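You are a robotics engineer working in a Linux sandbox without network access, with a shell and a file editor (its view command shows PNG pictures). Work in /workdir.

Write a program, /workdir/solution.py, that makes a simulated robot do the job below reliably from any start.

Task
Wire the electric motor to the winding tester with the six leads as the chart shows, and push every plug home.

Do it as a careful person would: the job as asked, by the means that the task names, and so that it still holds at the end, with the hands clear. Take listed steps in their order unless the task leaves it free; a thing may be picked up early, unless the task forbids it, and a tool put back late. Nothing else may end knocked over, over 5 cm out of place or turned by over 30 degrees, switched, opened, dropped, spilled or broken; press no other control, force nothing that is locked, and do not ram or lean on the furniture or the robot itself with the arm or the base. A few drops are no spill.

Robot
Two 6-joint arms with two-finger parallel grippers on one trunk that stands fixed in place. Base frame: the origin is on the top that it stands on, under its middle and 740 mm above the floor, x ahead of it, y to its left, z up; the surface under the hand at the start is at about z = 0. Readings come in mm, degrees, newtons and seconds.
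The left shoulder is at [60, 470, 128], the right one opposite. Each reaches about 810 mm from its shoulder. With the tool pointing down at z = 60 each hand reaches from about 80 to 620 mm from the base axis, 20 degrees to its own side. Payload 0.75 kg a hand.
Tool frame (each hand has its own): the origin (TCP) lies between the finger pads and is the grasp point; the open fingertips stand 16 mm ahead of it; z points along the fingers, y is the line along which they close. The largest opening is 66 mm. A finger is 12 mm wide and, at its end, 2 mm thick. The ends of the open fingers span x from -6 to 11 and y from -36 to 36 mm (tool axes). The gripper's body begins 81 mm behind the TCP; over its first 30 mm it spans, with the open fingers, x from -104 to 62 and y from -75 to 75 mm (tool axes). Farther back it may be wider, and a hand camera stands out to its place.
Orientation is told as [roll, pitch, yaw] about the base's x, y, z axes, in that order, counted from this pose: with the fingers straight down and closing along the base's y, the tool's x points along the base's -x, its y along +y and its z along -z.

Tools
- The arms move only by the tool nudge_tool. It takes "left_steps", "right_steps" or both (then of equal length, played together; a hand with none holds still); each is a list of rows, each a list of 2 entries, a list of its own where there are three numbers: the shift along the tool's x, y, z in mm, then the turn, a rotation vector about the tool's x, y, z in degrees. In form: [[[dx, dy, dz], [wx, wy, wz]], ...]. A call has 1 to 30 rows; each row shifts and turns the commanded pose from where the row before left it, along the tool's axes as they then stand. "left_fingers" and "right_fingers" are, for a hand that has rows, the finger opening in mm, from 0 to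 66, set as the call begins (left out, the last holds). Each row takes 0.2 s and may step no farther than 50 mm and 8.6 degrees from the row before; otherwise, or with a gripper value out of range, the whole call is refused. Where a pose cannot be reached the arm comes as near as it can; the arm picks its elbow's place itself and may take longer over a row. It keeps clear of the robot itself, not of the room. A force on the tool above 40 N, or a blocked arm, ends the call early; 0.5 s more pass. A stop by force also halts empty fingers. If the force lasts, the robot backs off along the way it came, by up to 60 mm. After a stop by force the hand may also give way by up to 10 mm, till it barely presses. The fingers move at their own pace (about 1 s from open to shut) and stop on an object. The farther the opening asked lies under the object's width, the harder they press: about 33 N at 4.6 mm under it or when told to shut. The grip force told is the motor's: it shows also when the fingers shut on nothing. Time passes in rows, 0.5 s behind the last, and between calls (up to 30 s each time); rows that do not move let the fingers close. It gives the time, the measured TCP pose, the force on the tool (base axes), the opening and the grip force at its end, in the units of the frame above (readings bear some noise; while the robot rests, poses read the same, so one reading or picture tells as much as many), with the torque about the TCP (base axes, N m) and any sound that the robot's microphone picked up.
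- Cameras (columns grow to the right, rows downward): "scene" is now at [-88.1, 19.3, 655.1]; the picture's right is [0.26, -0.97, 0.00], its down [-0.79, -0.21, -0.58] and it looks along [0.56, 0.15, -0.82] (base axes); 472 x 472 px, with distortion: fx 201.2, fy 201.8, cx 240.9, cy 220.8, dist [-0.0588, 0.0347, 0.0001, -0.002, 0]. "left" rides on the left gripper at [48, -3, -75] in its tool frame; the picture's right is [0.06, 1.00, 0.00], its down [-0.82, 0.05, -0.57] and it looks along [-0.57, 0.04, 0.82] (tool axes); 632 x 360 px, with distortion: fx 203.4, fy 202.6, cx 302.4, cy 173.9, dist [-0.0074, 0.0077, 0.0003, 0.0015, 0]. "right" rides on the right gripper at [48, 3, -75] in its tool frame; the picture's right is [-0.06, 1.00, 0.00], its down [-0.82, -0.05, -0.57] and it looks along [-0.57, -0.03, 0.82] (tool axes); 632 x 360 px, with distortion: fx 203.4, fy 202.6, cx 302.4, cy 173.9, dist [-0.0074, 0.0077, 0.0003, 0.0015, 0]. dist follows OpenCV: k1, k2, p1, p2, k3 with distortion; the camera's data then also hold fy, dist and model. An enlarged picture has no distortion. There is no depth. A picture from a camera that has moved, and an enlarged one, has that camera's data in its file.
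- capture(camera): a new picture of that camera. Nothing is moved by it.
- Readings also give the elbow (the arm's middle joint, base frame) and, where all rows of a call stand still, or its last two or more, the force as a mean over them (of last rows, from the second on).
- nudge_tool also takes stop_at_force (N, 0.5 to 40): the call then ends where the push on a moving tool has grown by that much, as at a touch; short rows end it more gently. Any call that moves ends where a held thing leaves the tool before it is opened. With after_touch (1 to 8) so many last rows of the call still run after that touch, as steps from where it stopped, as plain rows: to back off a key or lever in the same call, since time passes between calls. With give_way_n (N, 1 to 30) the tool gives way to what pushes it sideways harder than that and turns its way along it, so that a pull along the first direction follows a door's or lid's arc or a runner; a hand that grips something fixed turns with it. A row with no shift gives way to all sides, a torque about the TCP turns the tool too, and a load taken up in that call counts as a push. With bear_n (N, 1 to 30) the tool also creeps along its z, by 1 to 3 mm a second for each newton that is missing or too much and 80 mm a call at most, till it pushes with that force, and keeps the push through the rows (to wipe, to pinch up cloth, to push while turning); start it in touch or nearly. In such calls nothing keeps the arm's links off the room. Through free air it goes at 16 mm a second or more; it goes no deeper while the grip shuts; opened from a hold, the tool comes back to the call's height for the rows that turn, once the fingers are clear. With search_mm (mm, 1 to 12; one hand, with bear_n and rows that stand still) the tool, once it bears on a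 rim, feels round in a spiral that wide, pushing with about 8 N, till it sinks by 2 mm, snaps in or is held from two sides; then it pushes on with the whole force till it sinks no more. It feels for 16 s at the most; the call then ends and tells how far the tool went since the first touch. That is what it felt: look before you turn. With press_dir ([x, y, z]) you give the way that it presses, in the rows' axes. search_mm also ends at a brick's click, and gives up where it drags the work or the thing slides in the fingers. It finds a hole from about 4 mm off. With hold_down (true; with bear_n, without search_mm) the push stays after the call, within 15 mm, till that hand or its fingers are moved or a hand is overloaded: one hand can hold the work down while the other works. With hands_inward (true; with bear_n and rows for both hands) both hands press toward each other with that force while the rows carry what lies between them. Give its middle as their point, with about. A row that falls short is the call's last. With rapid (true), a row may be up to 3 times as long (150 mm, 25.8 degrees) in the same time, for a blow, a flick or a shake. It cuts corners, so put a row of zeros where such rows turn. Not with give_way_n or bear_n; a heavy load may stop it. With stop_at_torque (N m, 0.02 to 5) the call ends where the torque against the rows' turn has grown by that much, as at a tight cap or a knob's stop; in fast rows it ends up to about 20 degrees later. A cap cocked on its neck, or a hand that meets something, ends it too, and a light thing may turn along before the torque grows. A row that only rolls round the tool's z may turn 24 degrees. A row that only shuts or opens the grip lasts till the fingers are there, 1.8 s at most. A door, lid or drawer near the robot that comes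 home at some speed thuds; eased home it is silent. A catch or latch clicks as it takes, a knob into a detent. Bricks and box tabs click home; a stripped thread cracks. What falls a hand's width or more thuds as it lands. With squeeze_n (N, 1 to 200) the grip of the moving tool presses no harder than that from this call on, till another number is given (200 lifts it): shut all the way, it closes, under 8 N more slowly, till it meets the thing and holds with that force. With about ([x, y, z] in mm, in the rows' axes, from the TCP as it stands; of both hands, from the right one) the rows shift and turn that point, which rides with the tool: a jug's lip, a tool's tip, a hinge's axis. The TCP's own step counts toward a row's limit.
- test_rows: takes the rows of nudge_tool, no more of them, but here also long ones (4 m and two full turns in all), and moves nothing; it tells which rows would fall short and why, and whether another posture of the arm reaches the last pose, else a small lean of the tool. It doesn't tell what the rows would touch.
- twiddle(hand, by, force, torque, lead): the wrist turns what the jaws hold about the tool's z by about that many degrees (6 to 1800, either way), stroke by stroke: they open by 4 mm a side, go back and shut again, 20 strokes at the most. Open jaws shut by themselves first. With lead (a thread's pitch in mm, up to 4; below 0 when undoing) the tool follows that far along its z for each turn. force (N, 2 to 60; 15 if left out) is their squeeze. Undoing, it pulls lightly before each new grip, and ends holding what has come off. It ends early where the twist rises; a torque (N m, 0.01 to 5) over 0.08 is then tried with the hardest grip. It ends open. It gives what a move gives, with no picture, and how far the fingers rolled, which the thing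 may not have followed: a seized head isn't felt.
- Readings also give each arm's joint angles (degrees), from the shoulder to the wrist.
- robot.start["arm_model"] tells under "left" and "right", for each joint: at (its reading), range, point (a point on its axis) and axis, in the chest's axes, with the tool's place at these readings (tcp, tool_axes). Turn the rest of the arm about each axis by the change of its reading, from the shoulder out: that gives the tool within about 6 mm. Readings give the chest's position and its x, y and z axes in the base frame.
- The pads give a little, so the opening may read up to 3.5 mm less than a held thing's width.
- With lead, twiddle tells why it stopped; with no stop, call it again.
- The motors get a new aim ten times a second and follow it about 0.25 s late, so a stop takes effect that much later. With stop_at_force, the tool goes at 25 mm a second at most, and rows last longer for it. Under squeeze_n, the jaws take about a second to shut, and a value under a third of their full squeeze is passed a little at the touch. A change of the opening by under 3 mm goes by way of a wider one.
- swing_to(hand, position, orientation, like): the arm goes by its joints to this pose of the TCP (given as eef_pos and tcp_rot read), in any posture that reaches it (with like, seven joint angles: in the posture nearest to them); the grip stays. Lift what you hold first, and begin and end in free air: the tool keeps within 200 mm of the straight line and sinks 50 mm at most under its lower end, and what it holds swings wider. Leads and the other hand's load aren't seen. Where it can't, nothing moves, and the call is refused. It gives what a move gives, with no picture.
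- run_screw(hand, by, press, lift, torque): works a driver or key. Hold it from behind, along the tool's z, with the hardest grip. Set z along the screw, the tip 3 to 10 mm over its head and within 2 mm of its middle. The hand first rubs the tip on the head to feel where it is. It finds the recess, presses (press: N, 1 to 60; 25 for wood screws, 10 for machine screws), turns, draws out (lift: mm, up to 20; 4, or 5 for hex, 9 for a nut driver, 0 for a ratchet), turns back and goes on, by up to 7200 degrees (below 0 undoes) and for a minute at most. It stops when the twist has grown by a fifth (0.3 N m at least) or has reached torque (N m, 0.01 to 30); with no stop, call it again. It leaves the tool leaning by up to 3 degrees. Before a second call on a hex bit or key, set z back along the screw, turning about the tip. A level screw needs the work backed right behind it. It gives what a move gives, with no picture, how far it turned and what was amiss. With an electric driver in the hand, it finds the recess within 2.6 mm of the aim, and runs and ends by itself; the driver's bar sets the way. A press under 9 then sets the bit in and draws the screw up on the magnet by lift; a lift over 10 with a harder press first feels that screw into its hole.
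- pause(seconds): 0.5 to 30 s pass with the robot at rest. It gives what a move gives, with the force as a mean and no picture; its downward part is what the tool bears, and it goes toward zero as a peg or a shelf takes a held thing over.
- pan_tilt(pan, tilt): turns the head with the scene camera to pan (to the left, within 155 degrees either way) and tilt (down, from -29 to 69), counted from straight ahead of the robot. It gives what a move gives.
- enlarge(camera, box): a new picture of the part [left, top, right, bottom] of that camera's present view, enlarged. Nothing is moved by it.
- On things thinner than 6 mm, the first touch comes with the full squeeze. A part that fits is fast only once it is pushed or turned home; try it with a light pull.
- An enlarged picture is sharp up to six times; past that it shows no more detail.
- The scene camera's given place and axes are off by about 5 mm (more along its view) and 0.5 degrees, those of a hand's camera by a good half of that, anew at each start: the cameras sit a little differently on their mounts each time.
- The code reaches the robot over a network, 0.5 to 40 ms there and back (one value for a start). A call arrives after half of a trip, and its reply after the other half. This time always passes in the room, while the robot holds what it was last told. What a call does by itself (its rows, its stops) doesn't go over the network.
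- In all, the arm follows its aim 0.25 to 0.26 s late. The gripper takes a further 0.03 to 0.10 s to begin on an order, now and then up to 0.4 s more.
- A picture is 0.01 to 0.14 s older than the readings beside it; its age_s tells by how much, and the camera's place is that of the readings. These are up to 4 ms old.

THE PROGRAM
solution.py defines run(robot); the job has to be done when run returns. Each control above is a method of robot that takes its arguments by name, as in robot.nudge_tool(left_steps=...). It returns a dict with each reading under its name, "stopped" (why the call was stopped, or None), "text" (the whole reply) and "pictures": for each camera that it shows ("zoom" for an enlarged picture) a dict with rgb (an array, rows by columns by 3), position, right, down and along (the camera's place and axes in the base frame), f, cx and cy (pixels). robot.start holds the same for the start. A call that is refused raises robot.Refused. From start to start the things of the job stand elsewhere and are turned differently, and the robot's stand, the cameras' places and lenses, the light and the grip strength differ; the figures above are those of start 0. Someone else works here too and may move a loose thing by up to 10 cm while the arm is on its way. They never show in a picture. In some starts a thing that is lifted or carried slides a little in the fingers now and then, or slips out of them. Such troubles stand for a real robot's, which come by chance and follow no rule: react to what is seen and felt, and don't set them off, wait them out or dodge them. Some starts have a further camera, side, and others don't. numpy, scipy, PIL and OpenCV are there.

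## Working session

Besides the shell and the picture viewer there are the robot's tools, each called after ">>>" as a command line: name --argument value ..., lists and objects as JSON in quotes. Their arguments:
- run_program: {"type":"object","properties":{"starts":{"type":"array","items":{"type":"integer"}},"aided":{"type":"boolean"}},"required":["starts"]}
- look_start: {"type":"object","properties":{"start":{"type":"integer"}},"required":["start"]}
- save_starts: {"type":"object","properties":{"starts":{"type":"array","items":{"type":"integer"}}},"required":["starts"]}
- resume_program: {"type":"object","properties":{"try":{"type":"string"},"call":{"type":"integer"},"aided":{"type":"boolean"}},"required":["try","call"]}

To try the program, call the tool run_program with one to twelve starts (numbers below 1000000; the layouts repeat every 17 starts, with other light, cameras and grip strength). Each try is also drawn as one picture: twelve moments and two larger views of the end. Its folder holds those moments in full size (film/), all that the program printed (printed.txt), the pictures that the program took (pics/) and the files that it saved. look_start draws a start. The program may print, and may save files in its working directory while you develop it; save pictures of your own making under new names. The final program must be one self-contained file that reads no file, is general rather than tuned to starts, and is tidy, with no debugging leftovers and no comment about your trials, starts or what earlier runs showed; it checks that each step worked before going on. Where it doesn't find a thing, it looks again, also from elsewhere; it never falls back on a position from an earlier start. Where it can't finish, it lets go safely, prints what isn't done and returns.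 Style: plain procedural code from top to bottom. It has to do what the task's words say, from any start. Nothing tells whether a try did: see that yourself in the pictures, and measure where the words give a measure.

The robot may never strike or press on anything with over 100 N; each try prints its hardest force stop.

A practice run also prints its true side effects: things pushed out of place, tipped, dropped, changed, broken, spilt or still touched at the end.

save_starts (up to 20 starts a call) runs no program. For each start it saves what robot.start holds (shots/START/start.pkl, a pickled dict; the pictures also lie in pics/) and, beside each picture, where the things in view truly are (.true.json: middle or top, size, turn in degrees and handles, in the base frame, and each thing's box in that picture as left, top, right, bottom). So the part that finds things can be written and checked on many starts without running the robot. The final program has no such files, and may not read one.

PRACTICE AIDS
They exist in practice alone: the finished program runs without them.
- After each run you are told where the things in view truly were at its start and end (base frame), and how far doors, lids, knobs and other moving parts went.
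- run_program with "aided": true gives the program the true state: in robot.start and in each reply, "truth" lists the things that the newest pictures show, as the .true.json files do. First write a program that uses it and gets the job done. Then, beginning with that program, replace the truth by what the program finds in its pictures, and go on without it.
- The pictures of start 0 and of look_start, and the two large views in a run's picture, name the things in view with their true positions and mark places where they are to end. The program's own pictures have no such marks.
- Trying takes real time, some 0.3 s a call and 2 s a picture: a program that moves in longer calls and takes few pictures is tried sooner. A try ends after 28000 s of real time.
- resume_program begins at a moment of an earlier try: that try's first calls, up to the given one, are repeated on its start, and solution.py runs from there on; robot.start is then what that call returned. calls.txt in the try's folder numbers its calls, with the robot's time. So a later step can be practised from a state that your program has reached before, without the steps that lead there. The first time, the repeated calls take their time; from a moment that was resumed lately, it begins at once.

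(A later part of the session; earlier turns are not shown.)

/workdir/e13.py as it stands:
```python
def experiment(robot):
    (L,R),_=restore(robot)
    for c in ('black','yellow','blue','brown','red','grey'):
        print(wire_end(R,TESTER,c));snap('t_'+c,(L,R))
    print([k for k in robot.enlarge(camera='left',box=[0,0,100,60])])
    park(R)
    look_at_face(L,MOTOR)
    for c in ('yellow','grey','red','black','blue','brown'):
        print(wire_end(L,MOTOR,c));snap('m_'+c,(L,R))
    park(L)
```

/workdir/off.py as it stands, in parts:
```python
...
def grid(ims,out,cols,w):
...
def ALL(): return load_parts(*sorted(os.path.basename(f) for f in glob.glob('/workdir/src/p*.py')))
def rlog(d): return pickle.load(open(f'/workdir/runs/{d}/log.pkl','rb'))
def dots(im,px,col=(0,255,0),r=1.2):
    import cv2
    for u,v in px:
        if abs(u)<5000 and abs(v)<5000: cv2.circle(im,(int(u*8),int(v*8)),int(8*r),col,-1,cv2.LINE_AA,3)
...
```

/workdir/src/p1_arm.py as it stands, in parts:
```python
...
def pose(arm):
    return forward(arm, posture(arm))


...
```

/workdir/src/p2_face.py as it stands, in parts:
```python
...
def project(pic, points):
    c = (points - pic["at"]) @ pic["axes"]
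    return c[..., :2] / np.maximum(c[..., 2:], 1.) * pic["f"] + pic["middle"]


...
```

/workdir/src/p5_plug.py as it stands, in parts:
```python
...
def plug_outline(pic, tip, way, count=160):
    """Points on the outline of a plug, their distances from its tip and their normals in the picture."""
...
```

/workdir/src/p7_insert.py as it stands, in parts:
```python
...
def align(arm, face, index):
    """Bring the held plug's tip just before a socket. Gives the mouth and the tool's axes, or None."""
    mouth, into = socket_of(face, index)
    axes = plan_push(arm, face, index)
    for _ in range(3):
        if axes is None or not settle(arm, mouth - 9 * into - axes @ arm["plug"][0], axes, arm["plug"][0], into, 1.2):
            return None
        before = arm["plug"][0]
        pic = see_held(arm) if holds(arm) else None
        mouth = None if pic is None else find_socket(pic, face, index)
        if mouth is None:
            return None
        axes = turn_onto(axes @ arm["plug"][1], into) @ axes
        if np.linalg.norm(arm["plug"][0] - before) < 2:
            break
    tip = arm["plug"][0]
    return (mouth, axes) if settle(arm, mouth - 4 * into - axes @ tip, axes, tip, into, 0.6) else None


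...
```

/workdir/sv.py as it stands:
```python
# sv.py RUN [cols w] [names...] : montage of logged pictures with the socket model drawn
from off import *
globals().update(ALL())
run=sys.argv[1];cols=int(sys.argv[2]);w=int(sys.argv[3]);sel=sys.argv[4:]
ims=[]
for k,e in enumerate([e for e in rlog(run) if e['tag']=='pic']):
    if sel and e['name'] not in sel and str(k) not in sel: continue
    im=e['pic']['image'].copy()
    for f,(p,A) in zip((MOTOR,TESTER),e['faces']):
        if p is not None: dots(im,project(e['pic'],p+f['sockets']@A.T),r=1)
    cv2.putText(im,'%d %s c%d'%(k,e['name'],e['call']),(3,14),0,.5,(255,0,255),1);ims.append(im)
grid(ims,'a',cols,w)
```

```bash
cd /workdir
git add -A >/dev/null 2>&1; git commit -qm pipeline; ls runs/018_start1; grep -v '   push' runs/018_start1/out.txt | head -190
```

```text
calls.txt
film
film.png
log.pkl
out.txt
pics
printed.txt
snap_m_black.pkl
snap_m_blue.pkl
snap_m_brown.pkl
snap_m_grey.pkl
snap_m_red.pkl
snap_m_yellow.pkl
snap_t_black.pkl
snap_t_blue.pkl
snap_t_brown.pkl
snap_t_grey.pkl
snap_t_red.pkl
snap_t_yellow.pkl
solution.py
tester black 0
      [pic 0 call 25]
      [pic 1 call 27]
      [pic 2 call 28]
   on table 0.48 0.73 [ 401.59 -309.67    5.51] -90.43094857996591
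   grasp (24, 0, 0)
      [pic 3 call 30]
   on table 0.52 0.91 [ 403.68 -309.21    3.93] -89.59401584176285
   closed 10.7 [-2.   -1.02  0.75] [-2.7  0.4  7.5]
      [pic 4 call 38]
   held 0.73 [-22.33  -0.33  23.05] [-52.25  -1.3   23.48] [-22.62   0.    22.95]
   roll -15
      [pic 5 call 40]
   face 0.78 of 0.30 [ 0.32 -0.16 -0.64] [0.1  0.25 0.05]
   roll -15
   roll -15
      [pic 6 call 43]
   held 0.77 [-22.36  -0.26  22.97] [-52.32  -1.19  23.34] [-22.33  -0.33  23.05]
   socket 0.51 [-0.  -0.6 -0. ]
      [pic 7 call 62]
   face 1.00 of 0.94 [ 0.02  0.56 -0.56] [0.09 0.16 0.07]
   gap 0.46 [-0.  0.  1.]
True
snap t_black at call 62
tester yellow 0
      [pic 8 call 64]
      [pic 9 call 65]
   on table 0.43 0.60 [ 326.05 -219.55    5.59] -90.86987768215776
   grasp (24, 0, 0)
      [pic 10 call 67]
   on table 0.46 0.86 [ 327.33 -219.9     4.21] -90.5783950088767
   closed 10.7 [-0.77 -0.08  4.01] [-1.9  1.8 16. ]
      [pic 11 call 74]
   held 0.69 [-21.89  -0.18  25.91] [-52.26  -0.81  23.48] [-22.12   0.    26.3 ]
   held again 0.69 [-22.23  -0.2   26.17] [-52.45  -0.78  23.05]
   roll -15
      [pic 12 call 76]
   face 0.97 of 0.32 [ 0.19 -0.75 -0.45] [ 0.13  0.14 -0.06]
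   roll -15
   roll -15
      [pic 13 call 81]
   held 0.74 [-21.79  -0.26  26.41] [-52.08  -1.09  23.87] [-22.23  -0.2   26.17]
   socket 0.48 [-0.  -0.8 -0. ]
      [pic 14 call 103]
   face 0.99 of 0.90 [ 0.13  0.43 -0.3 ] [ 0.09  0.1  -0.02]
   gap 0.50 [-0.   0.  -0.5]
True
snap t_yellow at call 103
tester blue 0
      [pic 15 call 105]
      [pic 16 call 106]
   on table 0.42 0.93 [ 317.3  -297.33    5.48] -91.18049078112666
   grasp (24, 0, 0)
      [pic 17 call 108]
   on table 0.47 0.93 [ 318.79 -297.59    4.84] -90.86101665849456
   closed 10.7 [-0.31 -0.94  1.83] [0.5 1.8 6.3]
      [pic 18 call 115]
   held 0.75 [-21.8    0.19  23.9 ] [-52.37  -0.36  23.26] [-22.24   0.    23.97]
   roll -15
      [pic 19 call 117]
   face 1.00 of 0.49 [-0.15 -0.33 -0.4 ] [ 0.06  0.15 -0.1 ]
   roll -15
   roll -15
      [pic 20 call 120]
   held 0.73 [-21.66  -0.11  24.31] [-52.21  -0.88  23.6 ] [-21.8    0.19  23.9 ]
   socket 0.48 [-0.2 -0.4  0. ]
      [pic 21 call 139]
   face 1.00 of 0.86 [-0.01 -0.07 -0.28] [0.06 0.16 0.03]
   gap 0.47 [-0.5  1.   1. ]
True
snap t_blue at call 139
tester brown 0
      [pic 22 call 141]
      [pic 23 call 142]
   on table 0.46 0.95 [ 261.95 -253.73    5.55] -91.62541514215157
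   grasp (24, 0, 0)
      [pic 24 call 144]
   on table 0.52 0.92 [ 263.3  -253.74    4.98] -91.70485516422752
   closed 10.7 [-2.74  0.21  0.62] [-4.5  1.  15.5]
      [pic 25 call 150]
   held 0.79 [-23.55   0.49  23.87] [-52.05   0.23  23.95] [-23.74   0.    23.29]
   roll -15
      [pic 26 call 152]
   face 0.55 of 0.35 [-0.25  0.38 -0.63] [0.12 0.28 0.05]
      [pic 27 call 158]
   face 1.00 of 0.86 [-0.17  0.14 -0.43] [0.1  0.16 0.04]
tester brown 1
      [pic 28 call 160]
      [pic 29 call 161]
   on table 0.48 0.96 [ 261.2  -252.87    5.53] -89.70150031668727
   grasp (24, 0, 0)
      [pic 30 call 163]
   on table 0.60 0.94 [ 262.29 -253.01    5.15] -89.87135787846927
   closed 10.7 [-3.53 -0.84  0.75] [-2.9 -0.4 11.7]
      [pic 31 call 170]
   held 0.79 [-22.4    0.41  23.46] [-52.03   0.12  24.01] [-22.76   0.    23.  ]
   roll -15
      [pic 32 call 172]
   face 0.59 of 0.36 [-0.11  0.17 -0.96] [0.16 0.17 0.03]
   roll -15
   roll -15
      [pic 33 call 175]
   held 0.75 [-22.27   0.13  23.2 ] [-52.08  -0.41  23.88] [-22.4    0.41  23.46]
   socket 0.50 [-0.2 -0.6  0. ]
      [pic 34 call 196]
   face 1.00 of 0.80 [ 0.4   0.15 -0.3 ] [ 0.08  0.09 -0.03]
   gap 0.45 [-0.5 -0.5  0. ]
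True
snap t_brown at call 196
tester red 0
      [pic 35 call 198]
      [pic 36 call 199]
   on table 0.46 0.89 [ 186.24 -236.22    5.53] -95.1810746404185
   grasp (24, 0, 0)
      [pic 37 call 201]
   on table 0.50 0.89 [ 186.73 -236.6     5.17] -96.24276512260823
   closed 10.7 [-3.53 -1.7   1.14] [-3.6 -0.4 15.1]
      [pic 38 call 207]
   held 0.75 [-20.88   0.51  22.89] [-52.02   0.35  24.02] [-21.46   0.    22.84]
   roll -15
      [pic 39 call 209]
   face 0.41 of 0.26 [-0.14 -0.   -0.81] [ 0.11  0.37 -0.  ]
      [pic 40 call 215]
   face 1.00 of 0.80 [-0.13  0.24 -0.62] [0.06 0.13 0.11]
tester red 1
      [pic 41 call 217]
      [pic 42 call 218]
   on table 0.39 0.89 [ 185.36 -237.16    5.5 ] -93.3999312224061
   grasp (24, 0, 0)
      [pic 43 call 220]
   on table 0.53 0.93 [ 186.43 -237.07    5.25] -94.33230986794715
   closed 10.7 [-2.33  0.88  0.81] [-3.2  2.8 12.2]
      [pic 44 call 227]
   held 0.81 [-24.11   0.44  23.84] [-52.26   0.2   23.49] [-24.21   0.    23.71]
   roll -15
      [pic 45 call 229]
   face 0.32 of 0.23 [-0.05 -0.2  -0.65] [ 0.03  0.4  -0.11]
      [pic 46 call 235]
   face 0.99 of 0.80 [-0.05 -0.2  -0.82] [ 0.01  0.18 -0.08]
tester red 2
      [pic 47 call 237]
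      [pic 48 call 238]
   on table 0.38 0.88 [ 183.7  -237.28    5.51] -92.1331043759826
   grasp (24, 0, 0)
      [pic 49 call 240]
   on table 0.52 0.88 [ 184.31 -237.33    5.23] -93.21525927339528
   closed 10.7 [-3.62 -0.01  0.97] [-5.1 -0.4 13.6]
      [pic 50 call 245]
   held 0.76 [-22.36   0.09  23.33] [-52.14  -0.56  23.76] [-23.26   0.    23.46]
   roll -15
      [pic 51 call 247]
   face 0.40 of 0.25 [-0.06 -0.2  -0.6 ] [ 0.07  0.41 -0.11]
      [pic 52 call 253]
   face 1.00 of 0.80 [ 0.   -0.15 -0.41] [0.09 0.13 0.01]
tester red 3
      [pic 53 call 255]
      [pic 54 call 256]
   on table 0.42 0.88 [ 183.09 -236.35    5.5 ] -91.50131071100408
   grasp (24, 0, 0)
      [pic 55 call 258]
   on table 0.51 0.93 [ 184.35 -236.6     5.15] -92.38734423021788
   closed 10.7 [-1.6   0.69  1.12] [-1.4  2.2 19.4]
      [pic 56 call 263]
   held 0.80 [-23.35   0.37  23.75] [-52.17   0.02  23.69] [-23.97   0.    23.95]
   roll -15
      [pic 57 call 265]
   face 0.35 of 0.25 [-0.32 -0.06 -0.77] [ 0.05  0.33 -0.11]
      [pic 58 call 271]
   face 1.00 of 0.79 [ 0.09 -0.04 -0.73] [0.12 0.11 0.05]
False
snap t_red at call 271
tester grey 0
      [pic 59 call 273]
      [pic 60 call 274]
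   on table 0.17 0.36 [ 129.84 -309.67    5.96] 84.72486190599224
      [pic 61 call 275]
   on table 0.17 0.16 [ 159.02 -121.26    6.05] 91.88178308820179
      [pic 62 call 276]
   on table 0.20 0.22 [ 155.96 -101.3     6.03] -84.6528963327878
      [pic 63 call 278]
      [pic 64 call 279]
   on table 0.27 0.79 [ 126.33 -330.83    6.17] -98.16975267297107
   grasp (18, 0, 0)
      [pic 65 call 281]
   on table 0.44 0.91 [ 126.6  -330.34    6.99] -97.65174724856237
   closed 10.8 [-2.32  0.34 -0.12] [-0.3  0.  19.8]
      [pic 66 call 286]
   held 0.67 [-26.12   0.59  20.04] [-54.47   0.35  17.77] [-26.28   0.    19.64]
   held again 0.67 [-26.12   0.59  20.04] [-54.47   0.35  17.77]
      [pic 67 call 292]bash: git: command not found
```

View /workdir/runs/018_start1/film.png

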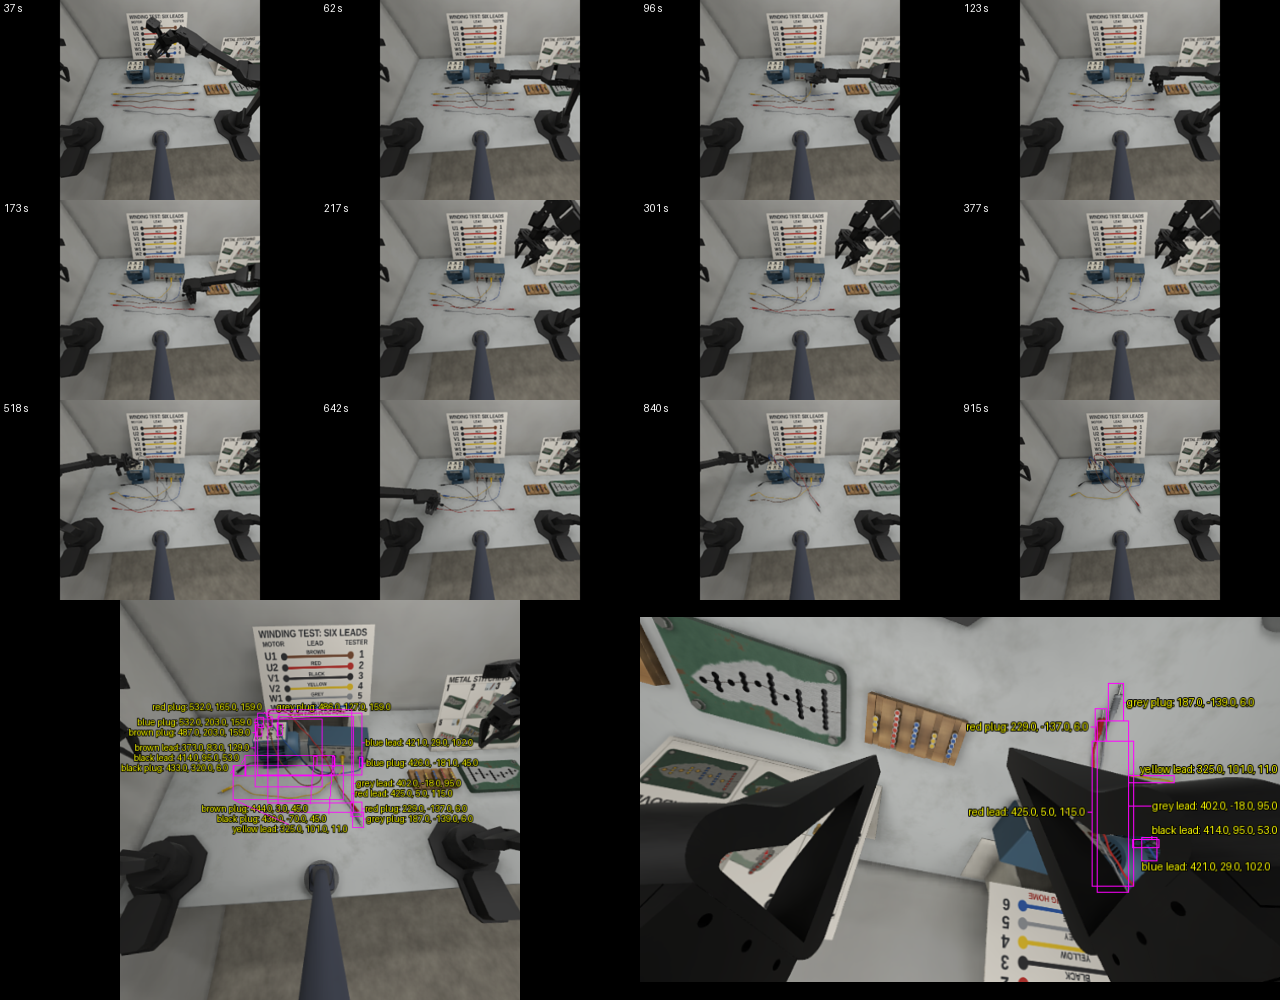

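```bash
cd /workdir && grep -v '   push' runs/018_start1/out.txt | sed -n '190,600p' | tr -s ' ' | cut -c1-110 | awk '/\[pic/{printf "%s ", $2; next}{print}'; python sv.py 018_start1 4 470 5 12 26 39 45 7 34 58
```

```text
67  face 1.00 of 0.80 [-0.19 0.01 -0.46] [ 0.05 0.12 -0.04]
tester grey 1
68 69  on table 0.18 0.30 [ 131.22 -292.81 6.02] 85.99200971930823
70  on table 0.17 0.21 [ 136.15 -220.02 6.01] 89.18469799654699
71  on table 0.17 0.22 [ 151.7 -131.96 6.05] 79.98328145571791
72 73  on table 0.29 0.79 [ 125.42 -331.39 6.19] -97.87917375954181
 grasp (18, 0, 0)
74  on table 0.40 0.85 [ 125.9 -330.42 6.81] -97.3615258535055
 closed 10.7 [-1.36 1.2 0.19] [-3.2 2.5 14.3]
75  held 0.60 [-26.14 -0.14 19.75] [-54.63 -1.04 17.26] [-27.16 0. 20.25]
 held again 0.61 [-26.48 -0.22 20. ] [-54.77 -1.07 16.79]
76  face 1.00 of 0.79 [-0.22 0.07 -0.61] [ 0.04 0.18 -0. ]
tester grey 2
77 78  on table 0.17 0.14 [ 162.4 -123.4 5.98] 90.81451824166744
79  on table 0.19 0.25 [ 158.28 -101.9 6.01] -85.53252005436511
80  on table 0.17 0.20 [ 132.96 -249.6 6.01] 89.81887055981544
81 82  on table 0.25 0.77 [ 124.31 -332.54 6.18] -98.9417084822221
 grasp (18, 0, 0)
83  on table 0.40 0.86 [ 124.62 -331.98 6.79] -98.4469440527005
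 closed 10.7 [-2.92 0.3 0.32] [-3. 1.3 28.1]
84  held 0.69 [-25.39 0.35 20.2 ] [-54.34 -0.07 18.16] [-25.93 0. 19.98]
 held again 0.69 [-25.39 0.35 20.2 ] [-54.34 -0.07 18.16]
85  face 1.00 of 0.80 [ 0.1 -0.22 -0.48] [ 0.03 0.16 -0.09]
tester grey 3
86 87  on table 0.17 0.19 [ 109.32 -257.45 6. ] 101.48285559832209
88  on table 0.15 0.14 [ 103.26 -212.41 5.98] -87.16943445100931
89  on table 0.19 0.35 [ 122.16 -308.83 6.01] -76.84454128291829
90 91  on table 0.26 0.76 [ 123.12 -334.41 6.16] -78.84080764164585
 grasp (24, 0, 0)
92  on table 0.37 0.82 [ 123.4 -333.43 6.63] -78.74608538044544
 closed 10.7 [-1.98 -0.7 0.23] [-2.7 1.3 13.2]
93  held 0.75 [-22.85 0.47 23.03] [-52.14 0.15 23.76] [-23.48 0. 22.76]
 roll -15
94  face 1.00 of 0.33 [ 0.14 -0.11 -0.16] [0.12 0.14 0.06]
 roll -15
 roll -15
95  held 0.64 [-22.89 -0.02 22.76] [-52.32 -0.6 23.36] [-22.85 0.47 23.03]
 held again 0.68 [-17.86 -0.46 30.65] [-46.17 -1.22 33.92]
 socket 0.39 [-0. -0.4 -0. ]
96  held 0.74 [-17.41 -0.38 30.12] [-45.9 -1.23 34.28] [-17.86 -0.46 30.65]
 socket 0.08 [-4.6 2.4 -0. ]
97  face 1.00 of 0.79 [-0.05 0.25 -0.46] [ 0.05 0.13 -0.02]
False
snap t_grey at call 368
['stopped', 'text', '5.80 times; it has an f, cx and cy of its own', 'pictures']
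98  face 1.00 of 0.90 [-0.61 -0.21 -0.15] [ 0.02 0.17 -0.03]
motor yellow 0
99 100  on table 0.34 0.96 [350.84 367.67 5.58] 80.69631041082935
 grasp (24, 0, 0)
101  on table 0.38 0.92 [352.24 366.86 5.33] 80.55209823074536
 closed 10.7 [-0.54 -0.13 1.72] [-6.1 0. 11.9]
102  held 0.70 [-22.83 -0.59 24.14] [-52.16 0.19 23.73] [-23.32 0. 24.33]
 held again 0.70 [-22.89 -0.59 24.26] [-52.17 0.2 23.7 ]
 roll 110
 roll 110
103  held 0.68 [-22.52 -0.76 23.26] [-52.31 -0.12 23.4 ] [-22.89 -0.59 24.26]
 held again 0.68 [-22.52 -0.76 23.26] [-52.31 -0.12 23.4 ]
 socket 0.62 [ 0.8 1.2 -0. ]
104  face 1.00 of 0.92 [ 0.32 0.15 -0.11] [0.06 0.1 0.02]
motor yellow 1
105 106  on table 0.28 0.84 [350.09 369.97 5.53] 96.87026906099169
 grasp (24, 0, 0)
107  on table 0.26 0.45 [350.79 370.45 7.35] 95.84489308034674
motor yellow 2
108 109  on table 0.32 0.86 [349.78 370.68 5.51] 96.95247722121974
 grasp (24, 0, 0)
110  on table 0.30 0.48 [351.06 370.32 7.62] 96.18604668083591
motor yellow 3
111 112  on table 0.33 0.88 [349.46 370.49 5.51] 96.84072472037285
 grasp (24, 0, 0)
113  on table 0.27 0.42 [350.9 370.62 7.41] 96.20595536712108
False
snap m_yellow at call 415
motor grey 0
114 115  on table 0.25 0.49 [187.69 222.22 6.02] 77.57918172790338
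116 117  on table 0.12 0.19 [106.79 439.25 5.98] 49.29550045774029
118  on table 0.12 0.20 [107.28 439.54 5.99] 49.25207368626169
119  on table 0.10 0.18 [ 74.94 535.84 5.99] 158.73709742907096
120 121  on table 0.25 0.92 [186.05 217.82 6.44] 79.19425965120041
 grasp (24, 0, 0)
122  on table 0.34 0.91 [187.71 216.71 7.24] 78.67891512244152
 closed 10.7 [-0.48 -1.58 0.39] [-0.3 -2.2 9.6]
123  held 0.70 [-24.01 -0.7 24.43] [-51.82 0.07 24.45] [-25.11 0. 23.68]
 held again 0.70 [-24.01 -0.7 24.43] [-51.82 0.07 24.45]
 roll 110
 roll 110
124  held 0.74 [-23.8 -0.7 23.82] [-51.92 0.05 24.23] [-24.01 -0.7 24.43]
 socket 0.62 [ 0.8 0.8 -0. ]
 roll 110
125  held 0.68 [-24.43 -0.57 21.91] [-53.12 0.27 21.48] [-23.8 -0.7 23.82]
 held again 0.68 [-24.43 -0.57 21.91] [-53.12 0.27 21.48]
 socket 0.55 [ 0.8 0.8 -0. ]
126  held 0.67 [-24.63 -0.61 21.92] [-53.29 0.21 21.06] [-24.43 -0.57 21.91]
 held again 0.67 [-24.63 -0.61 21.92] [-53.29 0.21 21.06]
 socket 0.62 [ 0.8 1.2 -0. ]
 roll 110
127  held 0.66 [-24.59 -0.68 21.95] [-53.24 0.07 21.18] [-24.63 -0.61 21.92]
 held again 0.66 [-24.59 -0.68 21.95] [-53.24 0.07 21.18]
 socket 0.58 [ 0.8 1. -0. ]
128  face 1.00 of 0.91 [-0.47 -0.22 -0.31] [ 0.03 0.15 -0.01]
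motor grey 1
129 130  on table 0.27 0.69 [181.7 221.73 6.31] 84.60219288384377
 grasp (24, 0, 0)
131  on table 0.20 0.44 [182.09 222.75 6.65] 87.68403884949842
motor grey 2
132 133  on table 0.24 0.68 [180.4 222.15 6.33] 84.61993366756171
 grasp (24, 0, 0)
134  on table 0.19 0.93 [181.8 221.17 8.85] 86.52666539975571
motor grey 3
135 136  on table 0.21 0.69 [180.41 221.57 6.3 ] 84.44675665982238
 grasp (24, 0, 0)
137  on table 0.21 0.93 [182.05 220.97 8.87] 86.47539306052336
 closed 10.7 [ 0.91 0.51 -1.32] [ 0.8 -4. 9. ]
138  held 0.91 [-21.58 -0.69 26.06] [-48.05 0.06 31.21] [-23.88 0. 21.25]
 roll 110
 roll 110
139  held 0.94 [-21.34 -0.7 25.42] [-48.09 0.04 31.16] [-21.58 -0.69 26.06]
 socket 0.49 [ 0.6 1.6 -0. ]
140  face 0.99 of 0.82 [ 0.54 0.21 -0.16] [0.06 0.11 0.12]
 gap 0.52 [-0.5 0. 1. ]
True
snap m_grey at call 557
motor red 0
141 142  on table 0.37 0.96 [222.87 323.93 5.9 ] 80.21240609642976
 grasp (24, 0, 0)
143  on table 0.48 0.93 [224.25 322.81 6.72] 80.49436890932877
 closed 10.7 [ 0.42 -0.01 0.61] [-3.8 1.3 8.9]
144  held 0.67 [-22.79 -0.75 23.74] [-52.1 -0.09 23.84] [-23.57 0. 23.22]
 held again 0.67 [-22.79 -0.75 23.74] [-52.1 -0.09 23.84]
 roll 110
 roll 110
145  held 0.64 [-22.93 -0.73 23.33] [-52.4 -0.08 23.19] [-22.79 -0.75 23.74]
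 held again 0.64 [-22.93 -0.73 23.33] [-52.4 -0.08 23.19]
 socket 0.61 [0.8 1.2 0. ]
 roll 110
146  held 0.65 [-23.04 -0.61 23.07] [-52.59 0.14 22.74] [-22.93 -0.73 23.33]
 held again 0.65 [-23.04 -0.61 23.07] [-52.59 0.14 22.74]
 socket 0.59 [0.8 1.2 0. ]
147  face 1.00 of 0.73 [-0.16 -0.01 0.09] [ 0.04 0.12 -0.09]
 gap 0.63 [-1. -1. 2.]
True
snap m_red at call 601
motor black 0
148 149  on table 0.36 0.87 [436.33 307.03 5.76] 86.74543376682071
 grasp (18, np.int64(-10), 0)
150  on table 0.40 0.89 [438.74 305.06 6.23] 85.86708987947505
 closed 10.9 [-0.26 0.32 0.76] [-1. -1.4 7.6]
151  held 0.61 [-24.6 -0.66 22.57] [-54.14 0.02 18.77] [-25.28 0. 21.56]
 held again 0.61 [-24.6 -0.66 22.57] [-54.14 0.02 18.77]
 roll 110
 roll 110
152  held 0.60 [-24.57 -0.63 21.92] [-54.39 0.13 18.04] [-24.6 -0.66 22.57]
 held again 0.60 [-24.57 -0.63 21.92] [-54.39 0.13 18.04]
 socket 0.62 [1. 1.6 0. ]
153  face 1.00 of 0.73 [-0.13 -0.07 -0.15] [-0.02 0.13 -0.01]
motor black 1
154 155  on table 0.35 0.65 [439.08 320.65 5.81] -58.271538354901416
 grasp (24, 0, 0)
156  on table 0.37 0.53 [439.58 320.09 5.77] -57.405999727893395
 closed 10.7 [-0.73 -2.81 1.25] [-5.4 1.6 9.9]
157  held 0.46 [-19.52 -1.13 22.65] [-51.91 -0.85 24.25] [-21.48 0. 22.97]
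 held again 0.46 [-19.52 -1.13 22.65] [-51.91 -0.85 24.25]
158  face 1.00 of 0.71 [ 0.07 -0.04 0.14] [-0. 0.15 0.04]
motor black 2
159 160  on table 0.50 0.96 [437.3 324.86 5.61] 120.33281029972328
 grasp (8, 0, 0)
161  on table 0.51 0.87 [439.03 323.65 5.74] 120.99632301528251
 closed 10.7 [ 2.46 -1.17 1.2 ] [1.3 0.3 7.1]
162  held 0.57 [-30.28 -0.99 15.53] [-56.63 -0.47 8.73] [-31.43 0. 15.41]
 held again 0.57 [-30.28 -0.99 15.53] [-56.63 -0.47 8.73]
163  face 0.99 of 0.72 [ 0.17 0.2 -0.06] [0.07 0.12 0.04]
motor black 3
164 165  on table 0.56 0.96 [434.11 326.88 5.61] 119.4138849645057
 grasp (8, 0, 0)
166  on table 0.40 0.86 [436.91 325.39 5.68] 120.1839479736132
 closed 10.7 [-0.38 -1.39 1.21] [-0.5 -0.8 12.8]
167  held 0.57 [-29.55 -0.64 15.45] [-56.64 0.12 8.69] [-30.16 0. 15.24]
 held again 0.57 [-29.55 -0.64 15.45] [-56.64 0.12 8.69]
168  face 1.00 of 0.71 [-0.16 -0.15 0.01] [-0.03 0.07 -0.05]
False
snap m_black at call 682
motor blue 0
169 170  on table 0.37 0.93 [326.93 262.77 5.81] 79.61656724048265
 grasp (24, 0, 0)
171  on table 0.43 0.90 [328.14 260.98 6.86] 79.93291122266966
 closed 10.7 [-1.17 1.24 2.45] [-3.5 0.2 16. ]
172  held 0.66 [-21.23 -0.83 25.8 ] [-51.92 -0.23 24.25] [-21.9 0. 24.5]
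 held again 0.67 [-21.43 -0.84 26.01] [-52.02 -0.26 24.02]
 roll 110
 roll 110
173  held 0.68 [-21.22 -0.84 25.47] [-52.1 -0.32 23.84] [-21.43 -0.84 26.01]
 held again 0.68 [-21.22 -0.84 25.47] [-52.1 -0.32 23.84]
 socket 0.61 [0.8 1.6 0. ]
 roll 110
174  held 0.61 [-21.4 -0.83 24.15] [-52.81 -0.31 22.22] [-21.22 -0.84 25.47]
 held again 0.61 [-21.4 -0.83 24.15] [-52.81 -0.31 22.22]
 socket 0.46 [1. 1.8 0. ]
 roll 110
175  held 0.64 [-21.69 -0.73 24.04] [-53.11 -0.15 21.5 ] [-21.4 -0.83 24.15]
 held again 0.64 [-21.69 -0.73 24.04] [-53.11 -0.15 21.5 ]
 socket 0.54 [0.6 1.6 0. ]
176  face 0.94 of 0.62 [ 0.2 0. -0.17] [0.02 0.09 0.02]
 gap 0.56 [-0.5 -1. 1.5]
True
snap m_blue at call 760
motor brown 0
177 178  on table 0.41 0.94 [289.88 356.07 6.12] 90.09491876924045
 grasp (24, 0, 0)
179  on table 0.55 0.92 [291.75 354.65 6.83] 90.12862203760876
 closed 10.7 [-0.77 0.25 0.39] [-2.9 -0.3 11.7]
180  held 0.68 [-22.46 -0.52 23.78] [-51.95 0.34 24.16] [-23.4 0. 22.91]
 held again 0.68 [-22.64 -0.51 23.96] [-52.05 0.34 23.97]
 roll 110
 roll 110
181  held 0.73 [-22.79 -0.58 23.43] [-52.36 0.23 23.27] [-22.64 -0.51 23.96]
 socket 0.60 [0.8 1.6 0. ]
 roll 110
182  held 0.69 [-22.61 -0.64 23.5 ] [-52.18 0.13 23.67] [-22.79 -0.58 23.43]
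 held again 0.69 [-22.61 -0.64 23.5 ] [-52.18 0.13 23.67]
 socket 0.55 [0.6 1.6 0. ]
183  face 0.92 of 0.53 [ 0.16 -0.11 -0.23] [0.01 0.07 0.01]
 gap 0.61 [-0.5 -0.5 2. ]
True
snap m_brown at call 811
```

View /workdir/v/a.png

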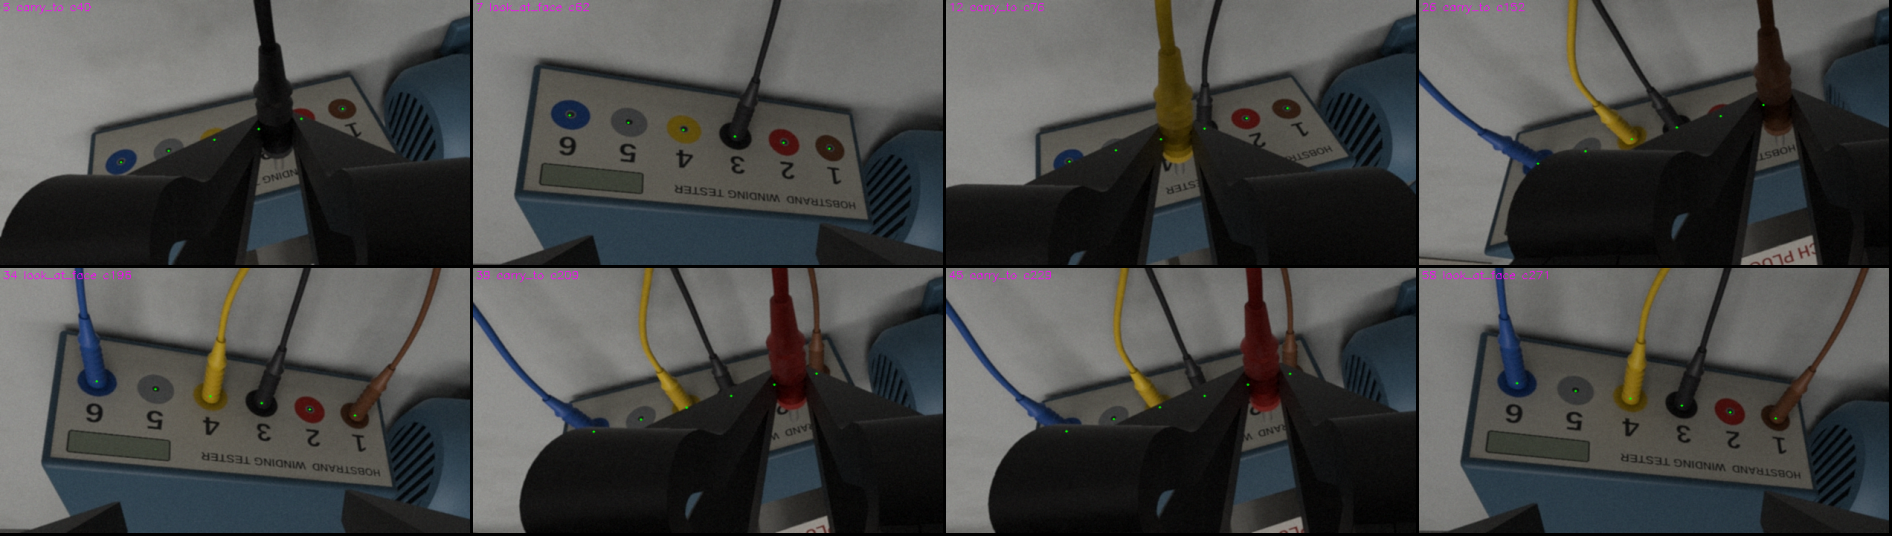

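```bash
cd /workdir && awk '/^motor (yellow 0|red 0|black 0|grey 0)/{p=1} /^(True|False|motor (yellow|black|grey) 1)/{p=0} p&&/push|socket|motor/' runs/018_start1/out.txt | tr -s ' ' | cut -c1-100 | head -150; cat > fv.py <<'E'
# fv.py RUN cols w idx... : pictures with the stored plug model
from off import *
globals().update(ALL())
run=sys.argv[1];cols=int(sys.argv[2]);w=int(sys.argv[3])
P=[e for e in rlog(run) if e['tag']=='pic'];ims=[]
for k in map(int,sys.argv[4:]):
    e=P[k];im=e['pic']['image'];im=np.clip(im*(200/np.percentile(im,97)),0,255).astype(np.uint8);a=e['arm']
    if 'plug' in a and e['name']=='see_held':
        p,A=pose(a);dots(im,project(e['pic'],plug_outline(e['pic'],p+A@a['plug'][0],A@a['plug'][1],80)[0]),r=.8)
    cv2.putText(im,'%d %s c%d'%(k,e['name'],e['call']),(3,18),0,.7,(255,0,255),2);ims.append(im)
grid(ims,'a',cols,w)
E
python fv.py 018_start1 4 470 93 95 96 103 105 107 131 134 138 139 155 156 157 161 162 175
```

```text
motor yellow 0
 socket 0.62 [ 0.8 1.2 -0. ]
 push 0.0 [-0.67 -0.16 -1.94] [-0.34 -0.04 0. ] -0.5991078817626068 
 push 0.8 [-0.51 0.53 -0.81] [-0.49 -0.38 0. ] -4.40044262125453 
 push 2.1 [-0.57 0.4 -0.68] [-0.69 -0.66 0. ] -6.103137571312599 
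 push 4.9 [-0.53 0.4 -0.58] [-0.87 -0.94 0. ] -6.501747747541973 
 push 7.0 [-0.59 0.22 -0.47] [-1.11 -1.14 0. ] -7.902847630833244 
 push 7.0 [-0.6 0.31 -0.36] [-1.34 -1.39 0. ] -12.504418898446362 
 push 0.0 [-1.03 -0.61 1.26] [-0.38 -0.46 0. ] -2.5000153175296846 
 push 3.2 [-1.26 0.99 8.14] [-1.15 -0.22 0. ] -3.6005533626784754 
motor grey 0
 socket 0.62 [ 0.8 0.8 -0. ]
 push 0.0 [ 0.29 -0.32 -2.32] [ 0.08 0.2 -0. ] -2.701011259847503 
 push 0.2 [-0.09 -0.34 -2.13] [-0.02 0.34 -0. ] -3.4996812548053833 
 push 2.9 [-0.54 -0.25 -1.83] [-0.31 0.37 -0. ] -7.001486567375614 
 push 5.5 [-0.54 -0.26 -1.75] [-0.61 0.39 -0. ] -6.702969943186151 
 push 7.0 [-0.54 -0.25 -1.63] [-0.91 0.42 -0. ] -8.903561848985465 
 push 7.0 [-0.28 0.13 -1.18] [-1.01 0.31 0. ] -10.703298671809858 
 push 7.0 [-0.39 0.13 -1.04] [-1.17 0.18 0. ] -13.305205299592856 
 push 7.0 [-0.03 1.2 2.5 ] [-0.98 -0.39 0. ] -2.9007293851913114 
 push 4.7 [-0.27 1.33 8.37] [-0.88 -1.06 0. ] -4.1031907726364985 
 push 0.0 [-0.3 1.15 8.47] [-0.83 -1.65 0. ] -5.30747916999412 
 push 2.9 [-0.28 0.95 8.55] [-0.81 -2.14 0. ] -5.4054241541140975 
 push 5.7 [-0.59 -0.2 8.7 ] [-1.12 -2.15 0. ] -9.707906060053489 
 push 8.5 [-0.51 -0.33 9.4 ] [-1.42 -2.09 0. ] -13.106641840329864 
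 push 10.5 [-0.5 -0.33 9.5 ] [-1.72 -2.02 0. ] -13.005038089199383 
 push 13.3 [-0.37 -0.25 9.96] [-1.94 -1.97 0. ] -14.90274574417461 
 push 15.6 [-0.27 -0.34 10.46] [-2.13 -1.85 0. ] -15.60636920101526 
 push 16.0 [-0.19 -0.29 10.81] [-2.27 -1.75 0. ] -17.905213571870537 
 push 16.0 [-0.16 -0.18 10.6 ] [-2.38 -1.7 0. ] -17.605281280184197 
 push 16.0 [-0.17 -0.09 10.7 ] [-2.48 -1.69 0. ] -17.505309066163868 
 push 0.0 [ -0.25 -0.27 -10.59] [-0.07 -0.17 0. ] -3.7020626727667336 
 push 4.3 [ -0.23 -0.41 -10.44] [-0.11 -0.4 0. ] -8.59904242690465 
 push 8.6 [ -0.29 -0.39 -10.65] [-0.19 -0.64 0. ] -11.197395731551927 
 push 13.4 [ -0.36 -0.35 -10.26] [-0.3 -0.86 0. ] -11.795213801252327 
 push 14.0 [-0.64 -0.13 -7.71] [-0.58 -1.03 0. ] -8.993414441490382 
 push 14.0 [-2.02 4.27 19.42] [-2.26 0.63 0. ] -2.9009522884196595 
 socket 0.55 [ 0.8 0.8 -0. ]
 socket 0.62 [ 0.8 1.2 -0. ]
 push 0.0 [-0.28 -1.06 -2.38] [-0.31 0.45 -0. ] -3.301764056665078 
 push 2.4 [-0.17 -1.02 -2.28] [-0.56 0.9 -0. ] -4.9000494073073035 
 push 5.3 [-0.24 -0.99 -2.19] [-0.84 1.33 -0. ] -6.399700197977363 
 push 7.0 [-0.2 -1.01 -2.12] [-1.11 1.76 -0. ] -9.697148558747601 
 push 7.0 [-0.22 -0.83 -2.01] [-1.35 2.12 -0. ] -9.498360379182975 
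 push 0.0 [ 0.24 -0.28 1.97] [ 0.17 -0.09 0. ] -2.2985851865125007 
 push 4.6 [-0.42 0.69 9.07] [-0.14 0.17 -0. ] -3.299790339899724 
 socket 0.58 [ 0.8 1. -0. ]
 push 0.0 [ 0.53 0.34 -1.41] [ 0.31 -0.07 -0. ] -3.6996204663042525 
 push 0.1 [ 0.41 0.33 -1.18] [ 0.55 -0.15 -0. ] -4.304210270914043 
 push 2.8 [ 0.3 0.3 -1.08] [ 0.75 -0.24 -0. ] -8.105927243681545 
 push 5.6 [-0.04 0.23 -0.9 ] [ 0.77 -0.35 0. ] -10.604112861506215 
 push 7.0 [-0.14 0.2 -0.74] [ 0.74 -0.47 0. ] -13.103473776900767 
 push 7.0 [-0.11 1.18 8.59] [ 0.88 -1.05 0. ] -6.003658782771839 
 push 0.0 [-0.44 0.41 8.72] [ 0.74 -1.32 0. ] -6.205359240891286 
 push 2.8 [-0.25 0.1 8.89] [ 0.64 -1.41 0. ] -8.60454748759952 
 push 5.6 [-0.19 -0.12 9.02] [ 0.52 -1.39 0. ] -11.306192993090926 
 push 8.4 [ 0. -0.21 9.41] [ 0.48 -1.29 0. ] -13.602769764118857 
 push 10.8 [ 0.02 -0.21 9.83] [ 0.45 -1.2 0. ] -15.10358541927523 
 push 13.1 [-0.26 -0.19 10.42] [ 0.29 -1.15 0. ] -14.801014100606992 
 push 15.3 [-0.13 -0.2 10.76] [ 0.19 -1.08 0. ] -17.304047850242195 
 push 16.0 [ 0.04 -0.22 10.96] [ 0.16 -0.98 0. ] -19.101627498977738 
 push 16.0 [ 0.05 -0.22 11.15] [ 0.14 -0.87 0. ] -19.80102687124626 
 push 0.0 [ 0.16 -0.61 -10.86] [ 0.17 -0.26 0. ] -5.001115740658377 
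 push 4.1 [ 0.1 -1.21 -10.36] [ 0.42 -0.81 0. ] -7.701499553798974 
 push 7.8 [ 0.03 -1. -9.98] [ 0.6 -1.28 0. ] -9.397829881216095 
 push 11.7 [-0.04 -0.9 -9.56] [ 0.73 -1.71 0. ] -9.595000356222641 
 push 14.0 [-0.79 2.06 7.71] [ 0.01 -0.88 0. ] -2.5987265488751192 
motor red 0
 socket 0.61 [0.8 1.2 0. ]
 push 0.0 [ 1.3 0.06 -1.34] [ 0.62 0.2 -0. ] -2.1998900792327256 
 push 0.0 [ 0.14 -0.31 -0.96] [ 0.63 0.36 -0. ] -1.9980020248423056 
 push 2.4 [-0.18 -0.41 -0.62] [ 0.47 0.52 -0. ] -7.202020851612284 
 push 4.9 [-0.13 -0.33 -0.52] [ 0.36 0.66 -0. ] -7.2016949871706135 
 push 7.0 [-0.2 -0.53 -0.65] [ 0.17 0.87 -0. ] -11.303079501530192 
 push 7.0 [-0.27 -0.57 -0.55] [-0.05 1.09 -0. ] -10.103442853444015 
 push 0.0 [ 0.27 -0.15 0.83] [ 0.15 -0.02 -0. ] -3.3014927428694287 
 push 4.1 [-0.44 0.87 8.44] [-0.21 0.3 -0. ] -2.7011751682452956 
 socket 0.59 [0.8 1.2 0. ]
 push 0.0 [-0.38 -0.27 -2.3 ] [-0.22 0.06 0. ] -0.799588005456216 
 push 0.4 [-0.81 -0.59 -1.55] [-0.7 0.2 0. ] -3.198161041898475 
 push 2.3 [-0.38 -0.03 -0.84] [-0.88 0.15 0. ] -2.5027198232132704 
 push 4.3 [-0.31 0.06 -0.44] [-1.02 0.06 0. ] -8.501833824905937 
 push 6.7 [0.31 1.41 9.16] [-0.64 -0.55 0. ] -2.9990940848737426 
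 push 0.0 [0.06 0.84 9.49] [-0.48 -0.93 0. ] -6.202958346231307 
 push 2.5 [-0.08 0.47 10.17] [-0.44 -1.17 0. ] -7.702005118105922 
 push 4.5 [-0.06 0.18 10.58] [-0.45 -1.27 0. ] -8.502526520071674 
 push 6.9 [-0.03 0.36 11.03] [-0.42 -1.45 0. ] -10.00392811575309 
 push 9.2 [-0.02 0.2 12.06] [-0.4 -1.55 0. ] -13.805133657302068 
 push 10.7 [-0.02 0.27 12.28] [-0.38 -1.68 0. ] -12.302097810095693 
 push 13.3 [-0.17 0.48 15.92] [-0.4 -1.94 0. ] -14.104678070320459 snap
motor black 0
 socket 0.62 [1. 1.6 0. ]
 push 0.0 [ 0.12 -0.71 -2.98] [-0.06 0.35 -0. ] -2.10101168087713 
 push 0.7 [ 0.23 -0.68 -1.79] [-0.07 0.71 -0. ] -3.4989016954694323 
 push 1.9 [ 0.26 -0.68 -1.62] [-0.06 1.08 -0. ] -4.8999361820002765 
 push 4.6 [ 0.2 -0.65 -1.59] [-0.08 1.42 -0. ] -5.800657807264022 
 push 7.0 [ 0.22 -0.59 -1.4 ] [-0.08 1.74 -0. ] -9.401370216038222 
 push 7.0 [ 0.29 -0.57 -1.38] [-0.04 2.06 -0. ] -9.499517352697298 
 push 0.0 [0.41 0.1 1.77] [ 0.18 0.12 -0. ] -2.9989821544708284 
 push 3.9 [-0.83 1.85 8.72] [-0.52 0.85 -0. ] -3.5981448969193037 
```

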